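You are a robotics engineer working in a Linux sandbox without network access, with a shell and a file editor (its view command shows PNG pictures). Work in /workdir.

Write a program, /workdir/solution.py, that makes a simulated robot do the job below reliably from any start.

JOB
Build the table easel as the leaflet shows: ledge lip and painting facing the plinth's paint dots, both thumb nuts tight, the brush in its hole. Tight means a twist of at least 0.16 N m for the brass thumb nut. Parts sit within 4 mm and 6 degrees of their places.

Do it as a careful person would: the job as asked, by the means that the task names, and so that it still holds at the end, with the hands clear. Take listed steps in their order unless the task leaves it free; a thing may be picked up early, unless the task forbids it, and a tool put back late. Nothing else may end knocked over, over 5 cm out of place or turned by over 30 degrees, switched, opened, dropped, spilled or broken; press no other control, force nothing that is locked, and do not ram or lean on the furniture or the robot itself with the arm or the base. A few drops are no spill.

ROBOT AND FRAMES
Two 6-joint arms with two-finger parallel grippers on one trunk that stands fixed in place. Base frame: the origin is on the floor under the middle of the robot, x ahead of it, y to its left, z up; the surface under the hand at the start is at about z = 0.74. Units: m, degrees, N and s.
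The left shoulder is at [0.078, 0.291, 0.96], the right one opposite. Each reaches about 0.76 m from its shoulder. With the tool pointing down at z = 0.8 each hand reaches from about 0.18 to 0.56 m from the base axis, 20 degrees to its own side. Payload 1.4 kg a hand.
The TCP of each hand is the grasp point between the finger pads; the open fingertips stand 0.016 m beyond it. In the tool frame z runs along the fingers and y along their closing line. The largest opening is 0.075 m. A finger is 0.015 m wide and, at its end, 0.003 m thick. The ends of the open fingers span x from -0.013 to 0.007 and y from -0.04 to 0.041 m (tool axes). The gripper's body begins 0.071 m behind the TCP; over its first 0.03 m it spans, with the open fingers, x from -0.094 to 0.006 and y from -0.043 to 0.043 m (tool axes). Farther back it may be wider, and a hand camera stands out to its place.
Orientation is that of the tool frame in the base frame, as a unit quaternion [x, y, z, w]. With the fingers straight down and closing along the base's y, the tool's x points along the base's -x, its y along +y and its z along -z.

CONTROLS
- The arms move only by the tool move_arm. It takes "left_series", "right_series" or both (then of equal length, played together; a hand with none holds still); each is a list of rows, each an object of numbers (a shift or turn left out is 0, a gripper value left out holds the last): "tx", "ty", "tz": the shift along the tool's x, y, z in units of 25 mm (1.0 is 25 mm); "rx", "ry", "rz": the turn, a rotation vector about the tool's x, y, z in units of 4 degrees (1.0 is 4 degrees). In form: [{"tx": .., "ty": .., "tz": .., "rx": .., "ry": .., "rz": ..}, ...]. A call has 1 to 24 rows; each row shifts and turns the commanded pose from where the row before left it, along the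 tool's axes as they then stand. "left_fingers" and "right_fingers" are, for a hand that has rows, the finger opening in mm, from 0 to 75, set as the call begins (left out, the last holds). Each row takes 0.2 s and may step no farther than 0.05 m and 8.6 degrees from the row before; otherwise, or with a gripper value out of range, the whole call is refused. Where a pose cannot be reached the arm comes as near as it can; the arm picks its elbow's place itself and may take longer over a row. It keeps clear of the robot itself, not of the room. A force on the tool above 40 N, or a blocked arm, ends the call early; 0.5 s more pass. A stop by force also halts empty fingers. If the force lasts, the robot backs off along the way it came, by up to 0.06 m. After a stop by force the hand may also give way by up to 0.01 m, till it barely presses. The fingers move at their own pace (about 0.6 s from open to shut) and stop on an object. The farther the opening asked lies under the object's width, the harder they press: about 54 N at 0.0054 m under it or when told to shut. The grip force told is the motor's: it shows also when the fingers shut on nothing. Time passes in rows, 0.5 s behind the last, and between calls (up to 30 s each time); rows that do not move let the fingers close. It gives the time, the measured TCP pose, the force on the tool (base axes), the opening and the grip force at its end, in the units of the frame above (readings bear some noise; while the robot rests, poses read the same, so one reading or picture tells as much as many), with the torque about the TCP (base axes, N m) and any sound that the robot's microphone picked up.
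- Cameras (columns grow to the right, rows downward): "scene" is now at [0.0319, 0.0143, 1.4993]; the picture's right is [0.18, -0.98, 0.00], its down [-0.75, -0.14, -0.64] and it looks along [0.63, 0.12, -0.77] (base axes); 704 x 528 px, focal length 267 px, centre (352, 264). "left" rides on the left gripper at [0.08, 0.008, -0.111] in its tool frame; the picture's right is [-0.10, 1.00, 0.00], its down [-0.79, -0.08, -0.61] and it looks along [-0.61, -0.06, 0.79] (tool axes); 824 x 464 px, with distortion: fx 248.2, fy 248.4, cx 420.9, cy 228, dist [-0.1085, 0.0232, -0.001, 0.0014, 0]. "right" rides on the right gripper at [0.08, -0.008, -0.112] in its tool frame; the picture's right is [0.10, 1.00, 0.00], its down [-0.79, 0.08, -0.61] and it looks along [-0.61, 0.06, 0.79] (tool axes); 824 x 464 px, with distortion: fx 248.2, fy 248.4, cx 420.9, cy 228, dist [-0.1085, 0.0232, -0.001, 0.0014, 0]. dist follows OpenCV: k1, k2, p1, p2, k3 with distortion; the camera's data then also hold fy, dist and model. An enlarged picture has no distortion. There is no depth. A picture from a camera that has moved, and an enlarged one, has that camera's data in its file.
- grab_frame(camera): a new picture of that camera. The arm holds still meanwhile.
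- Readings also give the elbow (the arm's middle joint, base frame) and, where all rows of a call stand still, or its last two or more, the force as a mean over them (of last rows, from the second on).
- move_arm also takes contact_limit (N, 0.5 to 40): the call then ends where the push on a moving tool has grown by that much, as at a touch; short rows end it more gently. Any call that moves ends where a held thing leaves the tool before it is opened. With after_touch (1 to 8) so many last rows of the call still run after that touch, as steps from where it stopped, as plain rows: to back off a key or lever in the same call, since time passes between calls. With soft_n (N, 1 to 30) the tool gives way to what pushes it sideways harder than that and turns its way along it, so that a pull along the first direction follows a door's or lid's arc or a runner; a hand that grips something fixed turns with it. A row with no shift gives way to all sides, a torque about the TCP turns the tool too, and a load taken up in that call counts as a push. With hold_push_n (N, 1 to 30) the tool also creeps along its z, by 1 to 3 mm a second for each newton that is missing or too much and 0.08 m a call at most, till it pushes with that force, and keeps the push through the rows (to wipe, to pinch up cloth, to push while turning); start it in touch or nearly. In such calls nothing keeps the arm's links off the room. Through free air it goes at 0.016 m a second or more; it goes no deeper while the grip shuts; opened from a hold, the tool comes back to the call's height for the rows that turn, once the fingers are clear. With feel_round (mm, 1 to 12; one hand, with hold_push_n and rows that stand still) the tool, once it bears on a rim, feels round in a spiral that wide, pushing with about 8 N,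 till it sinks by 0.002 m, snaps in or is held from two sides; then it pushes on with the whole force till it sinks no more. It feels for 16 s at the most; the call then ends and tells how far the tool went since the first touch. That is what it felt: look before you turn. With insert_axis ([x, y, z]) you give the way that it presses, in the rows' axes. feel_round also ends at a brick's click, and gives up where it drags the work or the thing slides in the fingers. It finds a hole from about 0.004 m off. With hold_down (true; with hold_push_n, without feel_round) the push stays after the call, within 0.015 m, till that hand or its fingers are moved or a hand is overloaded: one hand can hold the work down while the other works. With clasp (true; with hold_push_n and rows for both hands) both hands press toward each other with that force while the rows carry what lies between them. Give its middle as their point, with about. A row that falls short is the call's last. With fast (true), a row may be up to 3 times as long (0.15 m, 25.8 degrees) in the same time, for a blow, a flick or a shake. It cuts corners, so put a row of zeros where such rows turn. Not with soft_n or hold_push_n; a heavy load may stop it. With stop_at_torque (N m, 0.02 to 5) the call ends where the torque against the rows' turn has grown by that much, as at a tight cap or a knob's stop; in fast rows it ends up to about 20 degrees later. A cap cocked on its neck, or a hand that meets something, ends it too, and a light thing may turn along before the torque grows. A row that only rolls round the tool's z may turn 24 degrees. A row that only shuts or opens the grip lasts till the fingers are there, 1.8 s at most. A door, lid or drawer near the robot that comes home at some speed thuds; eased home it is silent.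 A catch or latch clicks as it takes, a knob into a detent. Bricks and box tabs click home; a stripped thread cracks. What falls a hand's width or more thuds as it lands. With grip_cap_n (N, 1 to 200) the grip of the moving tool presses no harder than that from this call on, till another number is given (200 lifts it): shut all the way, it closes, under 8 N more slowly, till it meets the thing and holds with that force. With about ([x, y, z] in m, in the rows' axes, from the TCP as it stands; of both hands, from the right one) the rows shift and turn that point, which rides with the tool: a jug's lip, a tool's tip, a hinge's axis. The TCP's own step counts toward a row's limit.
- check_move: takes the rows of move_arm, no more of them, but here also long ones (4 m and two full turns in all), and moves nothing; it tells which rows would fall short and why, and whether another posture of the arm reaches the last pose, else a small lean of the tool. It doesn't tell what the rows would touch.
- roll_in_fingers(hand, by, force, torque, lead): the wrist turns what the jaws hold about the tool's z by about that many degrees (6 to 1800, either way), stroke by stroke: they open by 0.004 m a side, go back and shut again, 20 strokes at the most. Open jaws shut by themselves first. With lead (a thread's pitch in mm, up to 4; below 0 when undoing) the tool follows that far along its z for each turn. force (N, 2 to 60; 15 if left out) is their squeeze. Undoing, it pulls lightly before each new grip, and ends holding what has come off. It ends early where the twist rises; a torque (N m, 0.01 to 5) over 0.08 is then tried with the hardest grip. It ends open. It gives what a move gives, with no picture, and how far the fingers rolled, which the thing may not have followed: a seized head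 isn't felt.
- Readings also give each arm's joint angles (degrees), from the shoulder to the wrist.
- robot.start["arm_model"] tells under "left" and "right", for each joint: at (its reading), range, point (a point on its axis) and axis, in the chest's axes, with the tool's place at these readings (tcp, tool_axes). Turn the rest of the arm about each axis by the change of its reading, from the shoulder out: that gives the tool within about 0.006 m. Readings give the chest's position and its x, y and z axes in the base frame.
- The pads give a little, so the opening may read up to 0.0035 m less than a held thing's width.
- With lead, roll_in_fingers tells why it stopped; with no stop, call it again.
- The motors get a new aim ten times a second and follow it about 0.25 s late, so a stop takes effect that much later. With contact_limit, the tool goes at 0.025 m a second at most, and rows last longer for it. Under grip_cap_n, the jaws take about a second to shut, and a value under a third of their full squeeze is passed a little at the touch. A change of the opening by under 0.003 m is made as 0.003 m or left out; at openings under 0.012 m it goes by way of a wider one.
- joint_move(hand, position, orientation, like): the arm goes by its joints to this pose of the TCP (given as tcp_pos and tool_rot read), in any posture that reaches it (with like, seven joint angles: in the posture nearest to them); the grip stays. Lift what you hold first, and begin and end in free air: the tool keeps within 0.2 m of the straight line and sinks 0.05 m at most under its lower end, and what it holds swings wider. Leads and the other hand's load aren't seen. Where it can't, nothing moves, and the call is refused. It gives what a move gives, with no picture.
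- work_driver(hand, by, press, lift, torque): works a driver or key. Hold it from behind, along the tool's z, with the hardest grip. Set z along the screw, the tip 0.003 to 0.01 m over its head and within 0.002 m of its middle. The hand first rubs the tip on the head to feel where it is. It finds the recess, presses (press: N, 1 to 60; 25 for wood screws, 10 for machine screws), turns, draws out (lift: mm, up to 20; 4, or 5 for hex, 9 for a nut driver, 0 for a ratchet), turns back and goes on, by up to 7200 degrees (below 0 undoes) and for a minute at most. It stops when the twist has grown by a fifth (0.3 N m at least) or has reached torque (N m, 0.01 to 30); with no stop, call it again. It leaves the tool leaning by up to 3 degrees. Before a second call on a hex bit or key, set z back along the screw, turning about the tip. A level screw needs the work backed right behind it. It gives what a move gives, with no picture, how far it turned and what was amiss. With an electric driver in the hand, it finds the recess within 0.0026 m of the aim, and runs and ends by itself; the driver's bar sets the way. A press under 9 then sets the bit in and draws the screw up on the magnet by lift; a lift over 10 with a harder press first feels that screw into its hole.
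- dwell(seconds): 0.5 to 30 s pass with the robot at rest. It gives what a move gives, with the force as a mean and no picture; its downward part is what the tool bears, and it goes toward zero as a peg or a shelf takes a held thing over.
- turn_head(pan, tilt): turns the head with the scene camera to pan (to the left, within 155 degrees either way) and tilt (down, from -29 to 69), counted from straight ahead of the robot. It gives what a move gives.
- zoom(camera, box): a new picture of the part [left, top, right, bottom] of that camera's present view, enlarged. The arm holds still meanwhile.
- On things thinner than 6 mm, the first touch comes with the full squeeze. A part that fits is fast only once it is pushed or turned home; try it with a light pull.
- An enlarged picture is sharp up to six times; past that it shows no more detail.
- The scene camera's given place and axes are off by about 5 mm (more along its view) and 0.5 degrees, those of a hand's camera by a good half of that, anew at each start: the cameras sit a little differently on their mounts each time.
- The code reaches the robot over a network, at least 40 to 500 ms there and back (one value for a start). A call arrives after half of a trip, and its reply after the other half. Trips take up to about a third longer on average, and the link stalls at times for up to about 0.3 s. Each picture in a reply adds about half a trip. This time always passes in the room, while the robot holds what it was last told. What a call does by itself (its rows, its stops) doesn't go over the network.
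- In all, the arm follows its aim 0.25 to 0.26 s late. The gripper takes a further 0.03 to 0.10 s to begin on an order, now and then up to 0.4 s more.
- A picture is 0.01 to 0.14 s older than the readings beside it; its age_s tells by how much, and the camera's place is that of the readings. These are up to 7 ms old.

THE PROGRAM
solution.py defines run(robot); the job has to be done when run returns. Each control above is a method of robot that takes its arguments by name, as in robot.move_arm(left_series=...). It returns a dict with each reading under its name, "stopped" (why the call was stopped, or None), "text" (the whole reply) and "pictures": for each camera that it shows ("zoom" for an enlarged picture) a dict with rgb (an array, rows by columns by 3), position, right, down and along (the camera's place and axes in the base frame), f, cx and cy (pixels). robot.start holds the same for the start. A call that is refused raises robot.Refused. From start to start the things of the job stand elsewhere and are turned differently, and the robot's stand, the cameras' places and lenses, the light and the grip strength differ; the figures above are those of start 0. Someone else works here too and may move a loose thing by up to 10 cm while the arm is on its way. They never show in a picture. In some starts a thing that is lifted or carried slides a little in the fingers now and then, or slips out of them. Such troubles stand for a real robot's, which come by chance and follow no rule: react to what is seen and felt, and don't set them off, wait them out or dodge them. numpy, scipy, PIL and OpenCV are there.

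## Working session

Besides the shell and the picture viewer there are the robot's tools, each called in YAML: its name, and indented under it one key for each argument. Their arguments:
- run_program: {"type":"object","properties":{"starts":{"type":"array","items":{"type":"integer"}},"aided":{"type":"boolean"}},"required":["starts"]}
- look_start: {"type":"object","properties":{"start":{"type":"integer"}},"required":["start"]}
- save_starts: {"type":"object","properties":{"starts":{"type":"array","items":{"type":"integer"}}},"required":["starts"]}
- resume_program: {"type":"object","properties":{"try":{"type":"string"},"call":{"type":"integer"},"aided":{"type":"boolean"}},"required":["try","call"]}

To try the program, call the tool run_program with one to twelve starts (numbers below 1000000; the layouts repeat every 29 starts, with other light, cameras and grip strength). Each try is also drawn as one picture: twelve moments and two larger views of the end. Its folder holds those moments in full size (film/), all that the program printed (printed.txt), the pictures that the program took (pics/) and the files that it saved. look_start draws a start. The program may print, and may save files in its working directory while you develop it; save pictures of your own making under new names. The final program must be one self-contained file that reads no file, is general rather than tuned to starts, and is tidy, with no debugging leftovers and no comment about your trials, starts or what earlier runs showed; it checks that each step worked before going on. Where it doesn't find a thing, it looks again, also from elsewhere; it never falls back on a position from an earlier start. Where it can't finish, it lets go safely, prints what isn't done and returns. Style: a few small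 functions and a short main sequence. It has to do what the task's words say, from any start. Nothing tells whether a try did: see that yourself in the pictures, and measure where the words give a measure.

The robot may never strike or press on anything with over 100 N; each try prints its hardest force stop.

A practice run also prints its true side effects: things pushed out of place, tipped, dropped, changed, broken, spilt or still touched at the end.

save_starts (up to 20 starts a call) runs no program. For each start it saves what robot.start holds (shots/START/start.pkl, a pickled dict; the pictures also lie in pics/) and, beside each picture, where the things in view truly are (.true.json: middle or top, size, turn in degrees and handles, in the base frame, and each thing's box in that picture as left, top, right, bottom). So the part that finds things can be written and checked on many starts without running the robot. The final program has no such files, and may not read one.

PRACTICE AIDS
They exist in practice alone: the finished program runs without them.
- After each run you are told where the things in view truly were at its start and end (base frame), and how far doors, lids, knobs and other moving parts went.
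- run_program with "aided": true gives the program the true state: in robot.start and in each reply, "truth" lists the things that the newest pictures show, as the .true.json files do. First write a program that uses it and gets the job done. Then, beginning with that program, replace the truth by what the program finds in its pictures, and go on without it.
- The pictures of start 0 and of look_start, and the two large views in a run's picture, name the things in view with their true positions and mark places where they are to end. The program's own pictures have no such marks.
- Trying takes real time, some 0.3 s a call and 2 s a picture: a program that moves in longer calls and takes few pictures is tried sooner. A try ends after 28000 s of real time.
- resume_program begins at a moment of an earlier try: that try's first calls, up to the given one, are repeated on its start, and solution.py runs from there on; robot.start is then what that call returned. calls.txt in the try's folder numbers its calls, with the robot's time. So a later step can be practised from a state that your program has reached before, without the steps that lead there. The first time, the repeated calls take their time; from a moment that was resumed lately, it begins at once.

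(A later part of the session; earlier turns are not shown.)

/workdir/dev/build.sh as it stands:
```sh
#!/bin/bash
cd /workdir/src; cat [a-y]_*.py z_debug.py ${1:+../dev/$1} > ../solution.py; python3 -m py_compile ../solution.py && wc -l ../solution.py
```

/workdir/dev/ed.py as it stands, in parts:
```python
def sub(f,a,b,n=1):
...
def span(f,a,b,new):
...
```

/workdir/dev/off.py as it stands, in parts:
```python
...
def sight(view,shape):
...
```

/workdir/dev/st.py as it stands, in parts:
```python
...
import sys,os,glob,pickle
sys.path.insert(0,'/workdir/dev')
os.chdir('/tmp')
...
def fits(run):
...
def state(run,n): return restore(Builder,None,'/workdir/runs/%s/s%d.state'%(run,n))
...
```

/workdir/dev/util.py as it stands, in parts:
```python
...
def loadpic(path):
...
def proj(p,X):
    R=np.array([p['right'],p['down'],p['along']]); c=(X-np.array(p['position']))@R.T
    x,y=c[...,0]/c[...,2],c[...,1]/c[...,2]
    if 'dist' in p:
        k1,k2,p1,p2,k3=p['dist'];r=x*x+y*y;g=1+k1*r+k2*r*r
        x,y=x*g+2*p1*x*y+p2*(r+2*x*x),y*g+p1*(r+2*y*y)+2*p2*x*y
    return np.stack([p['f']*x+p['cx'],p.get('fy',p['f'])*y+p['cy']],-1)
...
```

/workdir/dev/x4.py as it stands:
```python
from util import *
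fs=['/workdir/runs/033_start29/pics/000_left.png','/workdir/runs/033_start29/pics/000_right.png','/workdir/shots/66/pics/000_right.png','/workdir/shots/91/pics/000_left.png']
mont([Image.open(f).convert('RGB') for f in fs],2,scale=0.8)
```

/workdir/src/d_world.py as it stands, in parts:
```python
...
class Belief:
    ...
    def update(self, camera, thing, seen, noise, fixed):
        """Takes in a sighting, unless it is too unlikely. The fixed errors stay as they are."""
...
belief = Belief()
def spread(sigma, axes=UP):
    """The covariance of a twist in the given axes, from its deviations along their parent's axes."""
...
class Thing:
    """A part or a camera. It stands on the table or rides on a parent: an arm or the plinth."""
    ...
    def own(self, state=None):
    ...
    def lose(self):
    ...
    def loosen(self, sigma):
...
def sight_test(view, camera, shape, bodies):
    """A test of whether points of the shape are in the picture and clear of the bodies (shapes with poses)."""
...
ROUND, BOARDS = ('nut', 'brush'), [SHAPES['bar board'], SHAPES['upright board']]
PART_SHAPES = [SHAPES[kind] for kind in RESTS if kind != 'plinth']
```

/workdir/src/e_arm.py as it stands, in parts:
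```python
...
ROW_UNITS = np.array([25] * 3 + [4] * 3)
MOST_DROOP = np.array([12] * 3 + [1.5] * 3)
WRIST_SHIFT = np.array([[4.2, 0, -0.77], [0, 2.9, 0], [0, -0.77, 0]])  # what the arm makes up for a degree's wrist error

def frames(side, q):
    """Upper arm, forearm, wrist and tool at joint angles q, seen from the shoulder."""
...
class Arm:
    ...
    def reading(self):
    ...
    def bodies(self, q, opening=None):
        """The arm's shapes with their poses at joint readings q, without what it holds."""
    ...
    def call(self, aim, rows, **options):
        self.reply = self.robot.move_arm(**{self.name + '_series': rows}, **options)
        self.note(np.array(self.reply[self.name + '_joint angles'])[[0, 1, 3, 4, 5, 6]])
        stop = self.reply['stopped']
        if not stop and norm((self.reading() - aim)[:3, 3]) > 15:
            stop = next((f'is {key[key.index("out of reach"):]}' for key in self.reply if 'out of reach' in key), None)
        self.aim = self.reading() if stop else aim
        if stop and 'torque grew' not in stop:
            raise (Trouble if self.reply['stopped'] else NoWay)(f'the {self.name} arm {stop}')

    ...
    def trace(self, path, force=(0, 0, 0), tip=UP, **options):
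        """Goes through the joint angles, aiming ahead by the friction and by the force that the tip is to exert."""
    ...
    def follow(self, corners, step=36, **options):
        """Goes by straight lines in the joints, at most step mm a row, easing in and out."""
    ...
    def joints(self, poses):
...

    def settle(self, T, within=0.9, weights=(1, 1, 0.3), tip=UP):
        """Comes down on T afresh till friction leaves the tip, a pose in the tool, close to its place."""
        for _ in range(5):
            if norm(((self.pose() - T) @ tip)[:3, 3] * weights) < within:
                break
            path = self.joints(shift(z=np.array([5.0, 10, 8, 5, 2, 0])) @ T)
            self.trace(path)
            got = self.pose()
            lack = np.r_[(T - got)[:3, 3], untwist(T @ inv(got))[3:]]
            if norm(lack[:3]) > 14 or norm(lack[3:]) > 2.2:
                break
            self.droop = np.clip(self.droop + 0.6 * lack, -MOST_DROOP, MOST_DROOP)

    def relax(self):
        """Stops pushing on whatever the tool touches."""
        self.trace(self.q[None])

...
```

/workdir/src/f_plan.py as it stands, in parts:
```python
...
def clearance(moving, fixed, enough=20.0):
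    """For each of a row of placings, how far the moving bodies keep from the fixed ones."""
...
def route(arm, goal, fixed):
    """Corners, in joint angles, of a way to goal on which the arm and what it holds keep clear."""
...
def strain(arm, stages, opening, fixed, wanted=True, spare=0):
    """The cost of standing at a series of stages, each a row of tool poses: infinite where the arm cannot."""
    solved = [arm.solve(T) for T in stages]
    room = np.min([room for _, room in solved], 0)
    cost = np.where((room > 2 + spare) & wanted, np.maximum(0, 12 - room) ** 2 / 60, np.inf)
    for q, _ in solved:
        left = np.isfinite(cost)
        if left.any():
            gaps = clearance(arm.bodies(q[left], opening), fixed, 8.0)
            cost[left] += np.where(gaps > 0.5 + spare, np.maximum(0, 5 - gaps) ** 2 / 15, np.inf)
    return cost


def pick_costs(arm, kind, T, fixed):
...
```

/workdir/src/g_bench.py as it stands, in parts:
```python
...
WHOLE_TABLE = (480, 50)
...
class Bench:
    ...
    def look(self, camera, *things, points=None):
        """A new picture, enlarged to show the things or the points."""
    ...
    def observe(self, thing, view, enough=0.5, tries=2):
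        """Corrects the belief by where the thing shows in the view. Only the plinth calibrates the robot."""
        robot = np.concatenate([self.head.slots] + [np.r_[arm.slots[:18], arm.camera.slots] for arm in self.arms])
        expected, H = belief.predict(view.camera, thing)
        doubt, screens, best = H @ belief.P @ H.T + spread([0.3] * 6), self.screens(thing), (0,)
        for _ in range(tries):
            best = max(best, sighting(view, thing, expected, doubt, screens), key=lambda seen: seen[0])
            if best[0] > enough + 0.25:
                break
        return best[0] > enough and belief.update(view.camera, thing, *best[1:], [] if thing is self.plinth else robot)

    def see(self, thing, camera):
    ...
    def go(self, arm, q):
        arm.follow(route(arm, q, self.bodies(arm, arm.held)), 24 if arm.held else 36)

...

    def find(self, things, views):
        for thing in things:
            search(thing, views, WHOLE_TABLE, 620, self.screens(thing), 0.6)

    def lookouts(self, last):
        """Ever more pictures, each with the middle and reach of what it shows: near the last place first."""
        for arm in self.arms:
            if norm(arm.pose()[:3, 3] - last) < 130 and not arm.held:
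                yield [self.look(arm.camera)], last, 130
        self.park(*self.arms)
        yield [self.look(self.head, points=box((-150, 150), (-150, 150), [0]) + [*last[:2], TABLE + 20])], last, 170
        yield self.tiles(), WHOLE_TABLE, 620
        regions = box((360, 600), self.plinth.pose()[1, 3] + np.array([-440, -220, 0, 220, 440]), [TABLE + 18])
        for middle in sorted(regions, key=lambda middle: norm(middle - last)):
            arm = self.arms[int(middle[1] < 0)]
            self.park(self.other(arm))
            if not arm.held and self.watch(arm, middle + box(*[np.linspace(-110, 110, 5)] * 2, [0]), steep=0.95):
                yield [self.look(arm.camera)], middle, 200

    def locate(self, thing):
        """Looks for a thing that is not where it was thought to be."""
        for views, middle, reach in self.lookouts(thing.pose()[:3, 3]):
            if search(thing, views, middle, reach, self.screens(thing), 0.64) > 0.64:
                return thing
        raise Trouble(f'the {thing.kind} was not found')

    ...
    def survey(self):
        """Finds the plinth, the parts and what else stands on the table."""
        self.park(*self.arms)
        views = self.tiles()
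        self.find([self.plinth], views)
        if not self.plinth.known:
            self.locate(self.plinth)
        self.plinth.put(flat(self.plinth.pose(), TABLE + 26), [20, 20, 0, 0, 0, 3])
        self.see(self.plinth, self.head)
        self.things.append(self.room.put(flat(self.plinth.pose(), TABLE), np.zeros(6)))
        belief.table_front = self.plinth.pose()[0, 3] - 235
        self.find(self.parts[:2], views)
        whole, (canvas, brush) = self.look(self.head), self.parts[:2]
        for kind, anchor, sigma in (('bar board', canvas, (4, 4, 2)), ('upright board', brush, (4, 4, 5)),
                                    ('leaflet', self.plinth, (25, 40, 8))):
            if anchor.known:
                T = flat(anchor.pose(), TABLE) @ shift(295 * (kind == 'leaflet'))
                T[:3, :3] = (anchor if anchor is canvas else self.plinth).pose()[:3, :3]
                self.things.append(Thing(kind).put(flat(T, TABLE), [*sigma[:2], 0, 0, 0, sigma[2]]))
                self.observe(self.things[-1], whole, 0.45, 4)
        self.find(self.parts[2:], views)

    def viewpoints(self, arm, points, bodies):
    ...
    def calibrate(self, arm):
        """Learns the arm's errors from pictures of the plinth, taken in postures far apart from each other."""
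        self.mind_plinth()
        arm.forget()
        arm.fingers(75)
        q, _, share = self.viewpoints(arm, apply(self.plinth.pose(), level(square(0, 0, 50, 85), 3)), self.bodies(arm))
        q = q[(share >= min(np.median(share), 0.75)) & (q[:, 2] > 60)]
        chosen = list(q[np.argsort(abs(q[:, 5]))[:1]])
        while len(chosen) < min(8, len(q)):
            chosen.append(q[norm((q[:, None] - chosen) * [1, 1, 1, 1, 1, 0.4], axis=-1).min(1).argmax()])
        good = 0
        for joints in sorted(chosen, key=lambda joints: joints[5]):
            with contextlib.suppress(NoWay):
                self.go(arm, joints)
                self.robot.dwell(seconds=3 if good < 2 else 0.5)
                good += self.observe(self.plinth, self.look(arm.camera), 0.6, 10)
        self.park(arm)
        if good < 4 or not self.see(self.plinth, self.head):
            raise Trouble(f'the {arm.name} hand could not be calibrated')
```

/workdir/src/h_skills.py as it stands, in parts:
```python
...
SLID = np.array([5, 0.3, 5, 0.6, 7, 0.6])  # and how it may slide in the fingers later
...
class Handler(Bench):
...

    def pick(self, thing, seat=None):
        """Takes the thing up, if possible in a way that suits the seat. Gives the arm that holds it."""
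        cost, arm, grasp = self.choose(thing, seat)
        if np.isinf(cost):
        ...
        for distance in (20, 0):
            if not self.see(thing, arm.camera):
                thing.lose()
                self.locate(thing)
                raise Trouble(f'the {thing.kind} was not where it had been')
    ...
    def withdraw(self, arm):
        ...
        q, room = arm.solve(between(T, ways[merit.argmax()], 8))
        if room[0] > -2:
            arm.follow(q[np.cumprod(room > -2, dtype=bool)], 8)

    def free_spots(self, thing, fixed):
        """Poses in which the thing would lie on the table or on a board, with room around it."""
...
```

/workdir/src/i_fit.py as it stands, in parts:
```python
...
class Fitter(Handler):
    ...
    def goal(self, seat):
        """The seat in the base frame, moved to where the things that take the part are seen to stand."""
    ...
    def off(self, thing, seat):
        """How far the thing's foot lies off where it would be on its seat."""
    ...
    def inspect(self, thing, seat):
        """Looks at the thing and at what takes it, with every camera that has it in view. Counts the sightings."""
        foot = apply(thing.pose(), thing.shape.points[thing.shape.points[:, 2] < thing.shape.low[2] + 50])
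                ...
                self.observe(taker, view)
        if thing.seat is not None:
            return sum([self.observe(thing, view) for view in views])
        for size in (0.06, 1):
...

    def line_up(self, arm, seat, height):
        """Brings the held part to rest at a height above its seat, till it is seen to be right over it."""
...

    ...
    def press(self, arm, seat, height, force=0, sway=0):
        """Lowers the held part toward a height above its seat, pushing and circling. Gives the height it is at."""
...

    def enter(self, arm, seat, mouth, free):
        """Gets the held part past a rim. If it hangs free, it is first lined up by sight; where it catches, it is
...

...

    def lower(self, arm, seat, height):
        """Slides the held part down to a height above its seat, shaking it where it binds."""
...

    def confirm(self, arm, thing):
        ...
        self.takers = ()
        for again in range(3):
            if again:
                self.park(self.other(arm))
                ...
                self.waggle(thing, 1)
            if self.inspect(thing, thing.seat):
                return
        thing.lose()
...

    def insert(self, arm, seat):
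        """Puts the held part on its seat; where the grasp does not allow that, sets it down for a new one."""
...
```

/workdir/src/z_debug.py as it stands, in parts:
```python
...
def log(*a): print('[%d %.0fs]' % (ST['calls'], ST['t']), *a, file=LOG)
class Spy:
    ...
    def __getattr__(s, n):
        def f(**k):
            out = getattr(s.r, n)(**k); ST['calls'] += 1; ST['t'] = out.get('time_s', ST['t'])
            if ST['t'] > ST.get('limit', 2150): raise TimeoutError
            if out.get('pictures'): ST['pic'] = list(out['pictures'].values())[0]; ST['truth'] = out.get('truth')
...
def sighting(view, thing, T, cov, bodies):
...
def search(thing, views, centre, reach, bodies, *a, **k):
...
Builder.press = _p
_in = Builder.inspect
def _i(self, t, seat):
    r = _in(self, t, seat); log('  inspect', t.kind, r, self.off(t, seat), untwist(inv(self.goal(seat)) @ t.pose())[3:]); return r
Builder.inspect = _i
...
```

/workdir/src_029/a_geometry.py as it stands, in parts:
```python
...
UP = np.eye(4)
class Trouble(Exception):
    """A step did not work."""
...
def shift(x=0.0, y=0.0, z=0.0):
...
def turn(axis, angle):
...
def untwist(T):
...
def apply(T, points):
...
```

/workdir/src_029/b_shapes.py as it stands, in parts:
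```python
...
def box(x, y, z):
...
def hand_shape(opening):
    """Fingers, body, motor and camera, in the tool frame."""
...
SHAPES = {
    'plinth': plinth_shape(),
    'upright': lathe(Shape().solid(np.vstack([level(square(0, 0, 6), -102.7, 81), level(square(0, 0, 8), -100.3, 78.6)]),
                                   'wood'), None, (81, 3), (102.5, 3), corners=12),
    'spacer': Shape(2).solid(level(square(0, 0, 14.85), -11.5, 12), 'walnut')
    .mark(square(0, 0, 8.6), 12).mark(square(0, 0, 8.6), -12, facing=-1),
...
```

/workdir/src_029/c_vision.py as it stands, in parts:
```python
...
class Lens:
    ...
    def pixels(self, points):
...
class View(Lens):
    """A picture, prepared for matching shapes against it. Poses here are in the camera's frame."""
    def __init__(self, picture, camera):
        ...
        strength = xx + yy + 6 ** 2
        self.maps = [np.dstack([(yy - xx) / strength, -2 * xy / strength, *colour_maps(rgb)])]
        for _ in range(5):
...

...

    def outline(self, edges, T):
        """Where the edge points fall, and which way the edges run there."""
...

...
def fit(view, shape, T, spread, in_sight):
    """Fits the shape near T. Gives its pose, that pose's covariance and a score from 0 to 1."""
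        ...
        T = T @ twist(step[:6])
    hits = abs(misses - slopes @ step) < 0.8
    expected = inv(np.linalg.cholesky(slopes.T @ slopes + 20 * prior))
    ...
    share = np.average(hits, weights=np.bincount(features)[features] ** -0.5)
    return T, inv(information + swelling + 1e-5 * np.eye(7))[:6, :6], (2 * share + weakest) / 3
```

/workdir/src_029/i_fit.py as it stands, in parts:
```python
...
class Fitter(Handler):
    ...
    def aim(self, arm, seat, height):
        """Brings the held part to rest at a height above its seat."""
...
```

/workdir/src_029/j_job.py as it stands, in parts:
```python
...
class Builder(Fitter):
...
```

View /tmp/m.png

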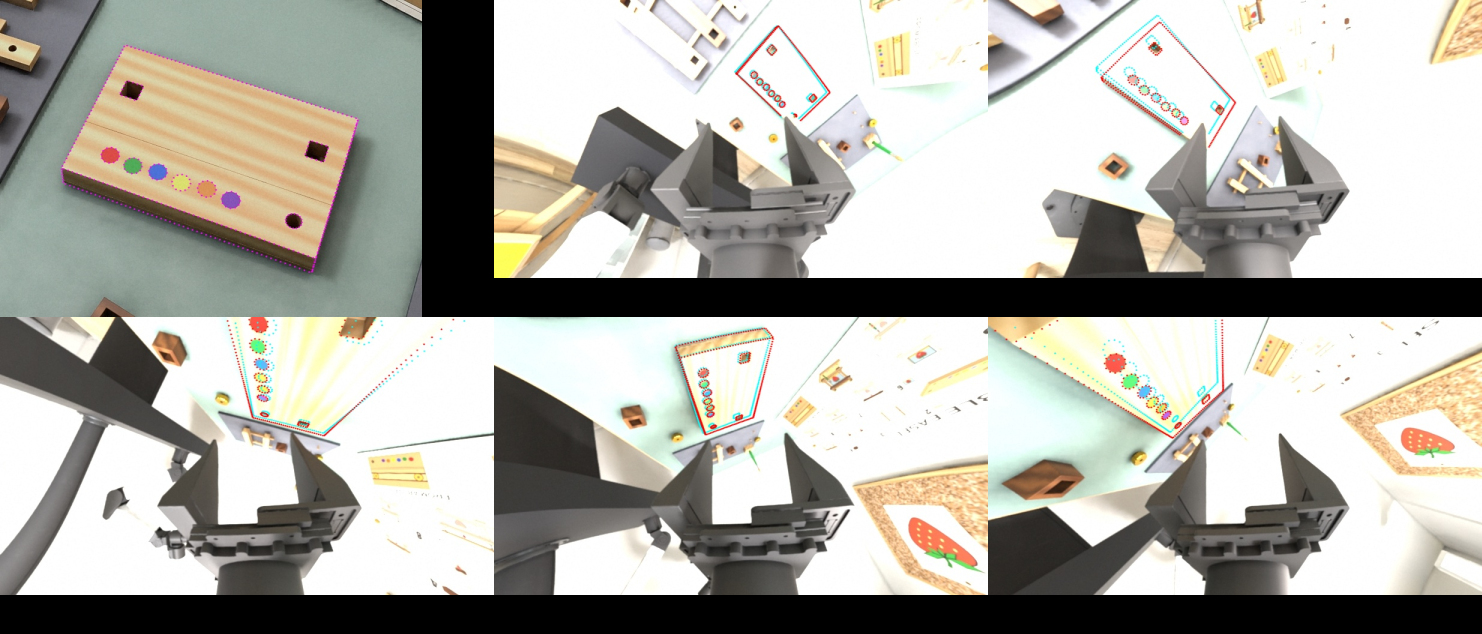

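```bash
cd /workdir/dev; cat ed.py; export OMP_NUM_THREADS=1 OPENBLAS_NUM_THREADS=1; python3 - <<'E'
import sys; sys.path.insert(0,'/workdir/dev')
from ed import *
sub('c_vision.py',"""        self.maps = [np.dstack([(yy - xx)""","""        self.burnt = cv2.erode(np.uint8(rgb.min(-1) > 235), np.ones((3, 3), np.uint8))
        self.maps = [np.dstack([(yy - xx)""")
sub('c_vision.py',"""    def outline(self, edges, T):""","""    def overexposed(self, points):
        x, y = np.clip(self.pixels(points) + 0.5, 0, self.size - 1).astype(int).T
        return self.burnt[y, x] > 0

    def outline(self, edges, T):""")
span('c_vision.py',"    hits = abs(misses - slopes @ step) < 0.8","    return T, inv(information","""    hits, features = abs(misses - slopes @ step) < 0.8, edges[:, 4, 0].astype(int)
    due = np.where(hits | ~view.overexposed(apply(T, edges[:, 0])), 1, 0.1)
    expected = inv(np.linalg.cholesky(slopes.T * due @ slopes + 20 * prior))
    weakest = np.linalg.eigvalsh(expected @ (slopes.T * hits @ slopes + 20 * prior) @ expected.T)[0]
    share = np.average(hits, weights=due * np.bincount(features)[features] ** -0.5)
""")
E
sed -n '/^def fit/,$p' ../src/c_vision.py | tail -12
cat > /tmp/t29.py <<'E'
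import sys; sys.path.insert(0,'/workdir/dev')
from st import *
from util import loadpic
run='033_start29';F=fits(run)
files=[f for f in sorted(glob.glob('/workdir/runs/%s/pics/*.png'%run)) if not f.split('/')[-1].startswith('000')]
class C:
    def __init__(s,T): s.T=T;s.kind='left'
    def pose(s): return s.T
t=Thing('plinth')
for no,kind,cam,out,meta,q,held,cp,tp in F:
    if cam!='left' or no>26: continue
    pic=loadpic(files[no-1]); 
    if abs(pic['f']-meta['f'])>1e-3 or norm(np.subtract(pic['position'],meta['position']))>1e-4: print('mismatch',no);continue
    v=View(pic,C(cp)); bodies=[(hand_shape(75),cp@inv(state(run,1).arms[0].mount),2.5)]
    r=sighting(v,t,out[1],spread([1,1,1,.3,.3,.3]),bodies); s=fit(v,t.shape,out[1],spread([1,1,1,.3,.3,.3]),sight_test(v,v.camera,t.shape,bodies))[2]
    print(no,'%.2f -> %.2f (edges %.2f)'%(out[0],r[0],s),untwist(inv(out[1])@r[1]),np.sqrt(np.diag(r[2])))
E
python3 /tmp/t29.py
```

```text
def sub(f,a,b,n=1):
    f='/workdir/src/'+f;s=open(f).read(); assert a in s,(f,a); open(f,'w').write(s.replace(a,b,n))
def span(f,a,b,new):
    f='/workdir/src/'+f;s=open(f).read();i=s.index(a);j=s.index(b,i) if b else len(s);open(f,'w').write(s[:i]+new+s[j:])
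            weights = min(2, 100 / len(edges)) / (1 + ((misses - slopes @ step) / (window / 3)) ** 2) ** 2
            information = slopes.T * weights @ slopes
            step = np.linalg.solve(information + prior, slopes.T @ (weights * misses) + prior @ back)
        T = T @ twist(step[:6])
    hits, features = abs(misses - slopes @ step) < 0.8, edges[:, 4, 0].astype(int)
    due = np.where(hits | ~view.overexposed(apply(T, edges[:, 0])), 1, 0.1)
    expected = inv(np.linalg.cholesky(slopes.T * due @ slopes + 20 * prior))
    weakest = np.linalg.eigvalsh(expected @ (slopes.T * hits @ slopes + 20 * prior) @ expected.T)[0]
    share = np.average(hits, weights=due * np.bincount(features)[features] ** -0.5)
    return T, inv(information + swelling + 1e-5 * np.eye(7))[:6, :6], (2 * share + weakest) / 3


8 0.24 -> 0.44 (edges 0.52) [-0.01  0.05  0.03 -0.   -0.02  0.01] [0.56 1.55 3.69 1.61 3.47 0.43]
9 0.26 -> 0.44 (edges 0.54) [ 0.02  0.01 -0.08 -0.06 -0.1  -0.01] [0.64 0.54 1.73 0.99 1.07 0.33]
10 0.48 -> 0.59 (edges 0.56) [-0.06  0.07  0.08 -0.01 -0.07 -0.01] [0.28 0.7  0.61 0.2  0.38 0.2 ]
11 0.48 -> 0.55 (edges 0.50) [-0.06  0.01  0.03 -0.02  0.   -0.02] [0.52 1.35 1.3  0.34 0.6  0.27]
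12 0.46 -> 0.56 (edges 0.52) [-0.01  0.18  0.05 -0.12 -0.07  0.03] [0.3  0.91 0.92 0.46 0.61 0.18]
13 0.53 -> 0.63 (edges 0.62) [ 0.   -0.01  0.02 -0.02 -0.06 -0.  ] [0.35 0.32 0.64 0.28 0.41 0.15]
14 0.38 -> 0.57 (edges 0.59) [-0.02  0.01 -0.03 -0.04 -0.05  0.01] [0.52 0.93 2.4  1.02 1.01 0.23]
15 0.46 -> 0.55 (edges 0.55) [-0.11  0.02  0.11 -0.07 -0.05  0.07] [0.82 0.5  1.1  0.55 0.46 0.34]
17 0.38 -> 0.54 (edges 0.57) [ 0.03 -0.07 -0.05 -0.07 -0.1  -0.01] [0.93 1.67 2.55 0.83 0.99 0.33]
18 0.35 -> 0.50 (edges 0.56) [-0.    0.04  0.01 -0.05 -0.05  0.  ] [0.7  0.75 3.46 1.62 1.85 0.4 ]
19 0.25 -> 0.34 (edges 0.31) [ 0.06 -0.18 -0.13 -0.   -0.02  0.02] [0.34 0.52 0.7  0.21 0.38 0.25]
20 0.34 -> 0.48 (edges 0.52) [ 0.07 -0.06 -0.04 -0.04 -0.04 -0.01] [1.94 1.61 2.   0.56 0.76 0.43]
21 0.68 -> 0.69 (edges 0.65) [-0.13  0.01  0.1   0.05  0.04  0.07] [0.99 0.36 0.78 0.31 0.25 0.32]
22 0.31 -> 0.55 (edges 0.67) [ 0.14  0.02 -0.5  -0.06 -0.18  0.02] [0.91 0.54 2.58 1.48 1.23 0.36]
23 0.33 -> 0.47 (edges 0.56) [-0.05 -0.   -0.03  0.    0.09  0.03] [1.25 1.7  1.48 0.31 0.49 0.29]
24 0.33 -> 0.47 (edges 0.52) [ 0.08 -0.13 -0.26 -0.04 -0.06 -0.04] [0.8  0.77 2.15 1.03 1.16 0.38]
26 0.25 -> 0.45 (edges 0.55) [-0.07 -0.02 -0.09 -0.01 -0.12  0.01] [0.71 0.76 2.54 1.43 1.49 0.32]
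```

```bash
cd /workdir/dev; export OMP_NUM_THREADS=1 OPENBLAS_NUM_THREADS=1; python3 - <<'E'
import sys; sys.path.insert(0,'/workdir/dev')
from ed import *
# droop
sub('e_arm.py',"MOST_DROOP = np.array([12] * 3 + [1.5] * 3)\n","")
sub('e_arm.py',"""        self.aim = self.reading() if stop else aim
""","""        self.aim, self.droop = (self.reading(), np.zeros(6)) if stop else (aim, self.droop)
""")
span('e_arm.py',"    def settle(self","    def relax(self",'''    def travel(self, corners, step):
        """Goes through free air, and learns how far the arm comes to rest from its aim."""
        self.follow(corners, step)
        lack = (frames(self.side, corners[-1])[-1] - self.reading())[:3, 3]
        self.droop = np.r_[self.droop[:3] + 0.4 * lack, 0, 0, 0]

    def settle(self, T, within=0.9, weights=(1, 1, 0.3), tip=UP):
        """Comes down on T afresh till friction leaves the tip, a pose in the tool, close to its place."""
        def miss():
            return norm(((self.pose() - T) @ tip)[:3, 3] * weights)

        before, most = self.droop, np.repeat([7, 1.5], 3)
        for _ in range(5):
            if miss() < within:
                break
            self.trace(self.joints(shift(z=np.array([5.0, 10, 8, 5, 2, 0])) @ T))
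            got = self.pose()
            lack = np.r_[(T - got)[:3, 3], untwist(T @ inv(got))[3:]]
            self.droop = np.clip(self.droop + 0.6 * lack, before - most, before + most)
            if norm(lack[:3]) > 14 or norm(lack[3:]) > 2.2:
                break
        if miss() > within + 4:  # something is in the way
            self.droop = before

''')
sub('g_bench.py',"arm.follow(route(arm, q, self.bodies(arm, arm.held)), 24 if arm.held else 36)","arm.travel(route(arm, q, self.bodies(arm, arm.held)), 24 if arm.held else 36)")
# margins
span('f_plan.py',"    for q, _ in solved:\n        left = np.isfinite(cost)","    return cost\n","""    for q, _ in solved:
        left = np.isfinite(cost)
        moving = arm.bodies(q[left], opening)
        for body in fixed * bool(left.any()):
            wish = 5.0 if body[0] in SUPPORTS else 11.0
            gaps = clearance(moving, [body], wish)
            cost[left] += np.where(gaps > 0.5 + spare, 1.7 * (1 - gaps / wish) ** 2, np.inf)
""")
sub('d_world.py',"PART_SHAPES = [","SUPPORTS = BOARDS + [SHAPES['room'], SHAPES['plinth']]\nPART_SHAPES = [")
# finding
span('g_bench.py',"    def find(self","    def lookouts(self",'''    def reconsider(self, thing, view, enough):
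        """Searches afresh around the thing's place. Tells whether it matches well enough there in some pose."""
        reach = norm(thing.shape.high - thing.shape.low) / 2 + 20
        return search(thing, [view], thing.pose()[:3, 3], reach, self.screens(thing), enough) > enough

    def find(self, thing, views, middle=WHOLE_TABLE, reach=620):
        """Searches the views for the thing, and makes sure of each likely place by an enlarged picture."""
        screens = self.screens(thing)
        while len(screens) < len(self.screens(thing)) + 3 and search(thing, views, middle, reach, screens, 0.5) > 0.5:
            around = apply(thing.pose(), thing.shape.corners)[:, None] + box((-20, 20), (-20, 20), [0])
            if self.reconsider(thing, self.look(views[0].camera, points=around.reshape(-1, 3)), 0.62):
                return True
            screens.append((thing.shape, thing.pose(), 1))
            thing.lose()
        return False

''')
sub('g_bench.py',"if search(thing, views, middle, reach, self.screens(thing), 0.64) > 0.64:","if self.find(thing, views, middle, reach):")
sub('g_bench.py',"""        self.find([self.plinth], views)
        if not self.plinth.known:
""","""        if not self.find(self.plinth, views):
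""")
sub('g_bench.py',"""        self.find(self.parts[:2], views)
        whole, (canvas, brush) = self.look(self.head), self.parts[:2]
""","""        whole, (canvas, brush, *others) = self.look(self.head), self.parts
        self.find(canvas, views)
        self.find(brush, views)
""")
sub('g_bench.py',"""        self.find(self.parts[2:], views)
""","""        for thing in others:
            self.find(thing, views)
""")
sub('g_bench.py','''Only the plinth calibrates the robot."""''','''Only the plinth calibrates the robot.
        Gives the score of the sighting, or 0."""''')
sub('g_bench.py',"""        return best[0] > enough and belief.update(view.camera, thing, *best[1:], [] if thing is self.plinth else robot)
""","""        fixed = [] if thing is self.plinth else robot
        return best[0] * (best[0] > enough and belief.update(view.camera, thing, *best[1:], fixed))
""")
sub('g_bench.py',"good += self.observe(self.plinth, self.look(arm.camera), 0.6, 10)","good += self.observe(self.plinth, self.look(arm.camera), 0.55, 10) > 0")
# pick
sub('h_skills.py',"def pick(self, thing, seat=None):","def pick(self, thing, seat=None, doubting=True):")
sub('h_skills.py',"""            if not self.see(thing, arm.camera):
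                thing.lose()
""","""            view = self.look(arm.camera, thing)
            score = self.observe(thing, view)
            if doubting and score < 0.72 and self.reconsider(thing, view, max(score + 0.08, 0.66)):
                return self.pick(thing, seat, False)
            if not score:
                thing.lose()
""")
sub('h_skills.py',"""        if room[0] > -2:
            arm.follow(q[np.cumprod(room > -2, dtype=bool)], 8)
""","""        if room[0] > -2:
            with contextlib.suppress(NoWay):
                arm.follow(q[np.cumprod(room > -2, dtype=bool)], 8)
""")
# inspect / confirm
sub('i_fit.py','with every camera that has it in view. Counts the sightings."""','with every camera that has it in view. Gives the scores."""')
span('i_fit.py',"        if thing.seat is not None:\n            return sum(","    def line_up",'''        for size in (0.06, 1) if thing.seat is None else [0]:
            thing.loosen(size * SLID)
            scores = np.array([self.observe(thing, view) for view in views])
            if (scores > 0).sum() >= min(len(views), 2):
                break
        return scores

''')
sub('i_fit.py',"""        for again in range(3):
            if again:""","""        for again in range(4):
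            if again:""")
sub('i_fit.py',"            if self.inspect(thing, thing.seat):\n","            if np.maximum(self.inspect(thing, thing.seat) - 0.5, 0).sum() > 0.2:\n")
span('i_fit.py',"    def enter(self","    def lower(self",'''    def rub(self, arm, seat, height, reach):
        """Rubs the held part lightly on the rim that it rests on, in a widening spiral."""
        thing, part = arm.held, np.linspace(0, 1, 23)
        radius = (reach + 2 * part - 1) * np.minimum(1, 12 * np.minimum(part, 1 - part))
        poses = shift(radius * np.cos(20 * part), radius * np.sin(20 * part), height) @ self.goal(seat)
        poses = poses @ turn('z', radius / 8 * np.sin(31 * part))
        arm.trace(arm.joints(poses @ inv(thing.own())), (0, 0, -1.2), thing.own() @ shift(z=thing.shape.low[2]))

    def enter(self, arm, seat, mouth, free):
        """Gets the held part past a rim. If it hangs free, it is first lined up by sight."""
        thing, inside, dip = arm.held, max(mouth - 6, 2.5), max(mouth - 10, -2)
        for again in range(3):
            if free:
                self.line_up(arm, seat, mouth + 5)
            elif again:
                self.press(arm, seat, mouth + 7)
            height = self.press(arm, seat, dip)
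            for reach in (4, 6, 8):
                if height > inside:
                    self.rub(arm, seat, height, reach)
                    height = self.press(arm, seat, dip)
            self.inspect(thing, seat)
            *aside, height = self.off(thing, seat)
            if height < inside and norm(aside) < 7:
                return
        raise Trouble(f'the {thing.kind} does not go in')

''')
sub('z_debug.py',"log('  inspect', t.kind, r,","log('  inspect', t.kind, (r > 0).sum(),")
sub('z_debug.py',"_in = Builder.inspect","""_ru = Builder.rub
def _r(self, arm, seat, *a, **k):
    _ru(self, arm, seat, *a, **k); t = arm.held
    log('  rub', np.array(a), '->', self.off(t, seat), untwist(inv(self.goal(seat)) @ t.pose())[3:], arm.reply[arm.name + '_ft_force'])
Builder.rub = _r
_in = Builder.inspect""")
sub('z_debug.py',"ST.get('limit', 2150)","ST.get('limit', 2400)")
E
cat mock.py; cat e4.py; echo 'def run(robot): main(robot, last=0)' > e0.py; ./build.sh e0.py
```

```text
from p1 import *
import off,traceback
class Mock:
    class Refused(Exception): pass
    def __init__(s,S): s.start=S;s.t=0;s.w={'left':75,'right':75};s.turned=0
    def move_arm(s,**k):
        name='left' if 'left_series' in k else 'right';arm=s.job.arms[name=='right'];T=arm.aim;rows=k[name+'_series'];assert 0<len(rows)<=24
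        y0=yaw(T@turn('y',180))
        for r in rows: T=T@twist(np.array([r.get(a,0) for a in ('tx','ty','tz','rx','ry','rz')])*([25]*3+[4]*3))
        s.t+=.2*len(rows)+.9;q=joint_angles(arm.side,T);q=q-LAG*np.tanh((q-arm.q)/2)*0;T=arm.shoulder@T
        f=k.get(name+'_fingers')
        if f==0 and sys._getframe(3).f_code.co_name!='fetch':
            t=min([t for t in s.job.parts if t.known],key=lambda t:t.shape.distance(apply(inv(t.pose()),(T@shift(z=8))[None,:3,3]))[0]);f=GRASPS[t.kind].width
        if f is not None: s.w[name]=f
        if s.w[name]==28 and not arm.held: s.turned+=(y0-yaw(T@turn('y',180))+90)%360-90
        return {'stopped':None,name+'_joint angles':list(np.insert(q,2,0)),name+'_tcp_pos':T[:3,3]/1000,name+'_tool_rot':Rotation.from_matrix(T[:3,:3]).as_quat(),name+'_width':s.w[name]/1000,name+'_grip_force':0,name+'_moment':[0,0,.06+max(0,s.turned-600)*.0075]}
off.LAG[:]=0;off.STIFFNESS[:]=1e9
class B(Builder):
    def look(s,*a,**k): return None
    def observe(s,*a,**k): return True
    def calibrate(s,a): belief.x[a.slots[9]]=float(os.environ.get('O4',0))
    def locate(s,t):
        if not hasattr(t,'real'): t.real=shift(450,s.plinth.pose()[1,3]-170,750)
        s.out('?'+t.kind);return t.put(t.real,np.zeros(6))
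    def survey(s):
        s.park(*s.arms);belief.table_front=[T for k,T in s.W if k=='plinth'][0][0,3]-235
        for k,T in s.W:
            t=next((t for t in [s.plinth,s.room]+s.parts if t.kind==k and not t.known),None) or Thing(k)
            if k!='deck': t.put(T,np.zeros(6));t.real=T
            if t not in s.things and k!='deck': s.things.append(t)
    def out(s,x): s.line+=' '+x
    def pick(s,t,seat=None):
        c,a,g=s.choose(t,seat);s.out('%s:%s%.1f'%(t.kind[:2],a.name[0].upper(),c));return super().pick(t,seat)
    def set_down(s,a,*b,**k):
        t=a.held;super().set_down(a,*b,**k);t.real=t.pose();s.out('down(%d,%d)'%tuple(t.pose()[:2,3]))
    def fetch(s,t):
        a=[x.aim for x in s.arms];r=off.Arm.line;L=[]
        def ln(self,T,*a,**k): L.append((self.pose()[:3,3],T[:3,3]));return r(self,T,*a,**k)
        off.Arm.line=ln
        try: super().fetch(t)
        finally:
            off.Arm.line=r
            if len(L)>1: d=L[-2][1]-L[-2][0];t.real=shift(*d[:2]*(1-8/norm(d)))@t.real;s.out('fetch(%d,%d)'%tuple(d[:2]))
    def watch(s,*a,**k):
        r=super().watch(*a,**k)
        if not r: s.out('NOWATCH')
        return r
    def plan_strokes(s,c):
        r=super().plan_strokes(c);s.robot.turned=0;s.out('[%s %d %d]'%(r[0].name[0],r[1],np.ptp(r[2])));return r
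    def attempt(s,step,*a,tries=7):
        def st(*a):
            try: return step(*a)
            except Trouble as e: s.out('<%s>'%e);raise
        return super().attempt(st,*a,tries=4)
for n in map(int,sys.argv[1:]):
    S,W=layout(n);belief.__init__();r=Mock(S);t0=time.process_time()
    def mk(robot):
        j=r.job=B(robot);j.W=W;j.line='';return j
    off.Builder=mk
    try: off.run(r)
    except Exception: traceback.print_exc()
    print(n,[T for k,T in W if k=='plinth'][0][:2,3],r.job.line,'| %ds cpu %d'%(r.t,time.process_time()-t0),flush=True)
def run(robot): main(robot)
1920 ../solution.py
```

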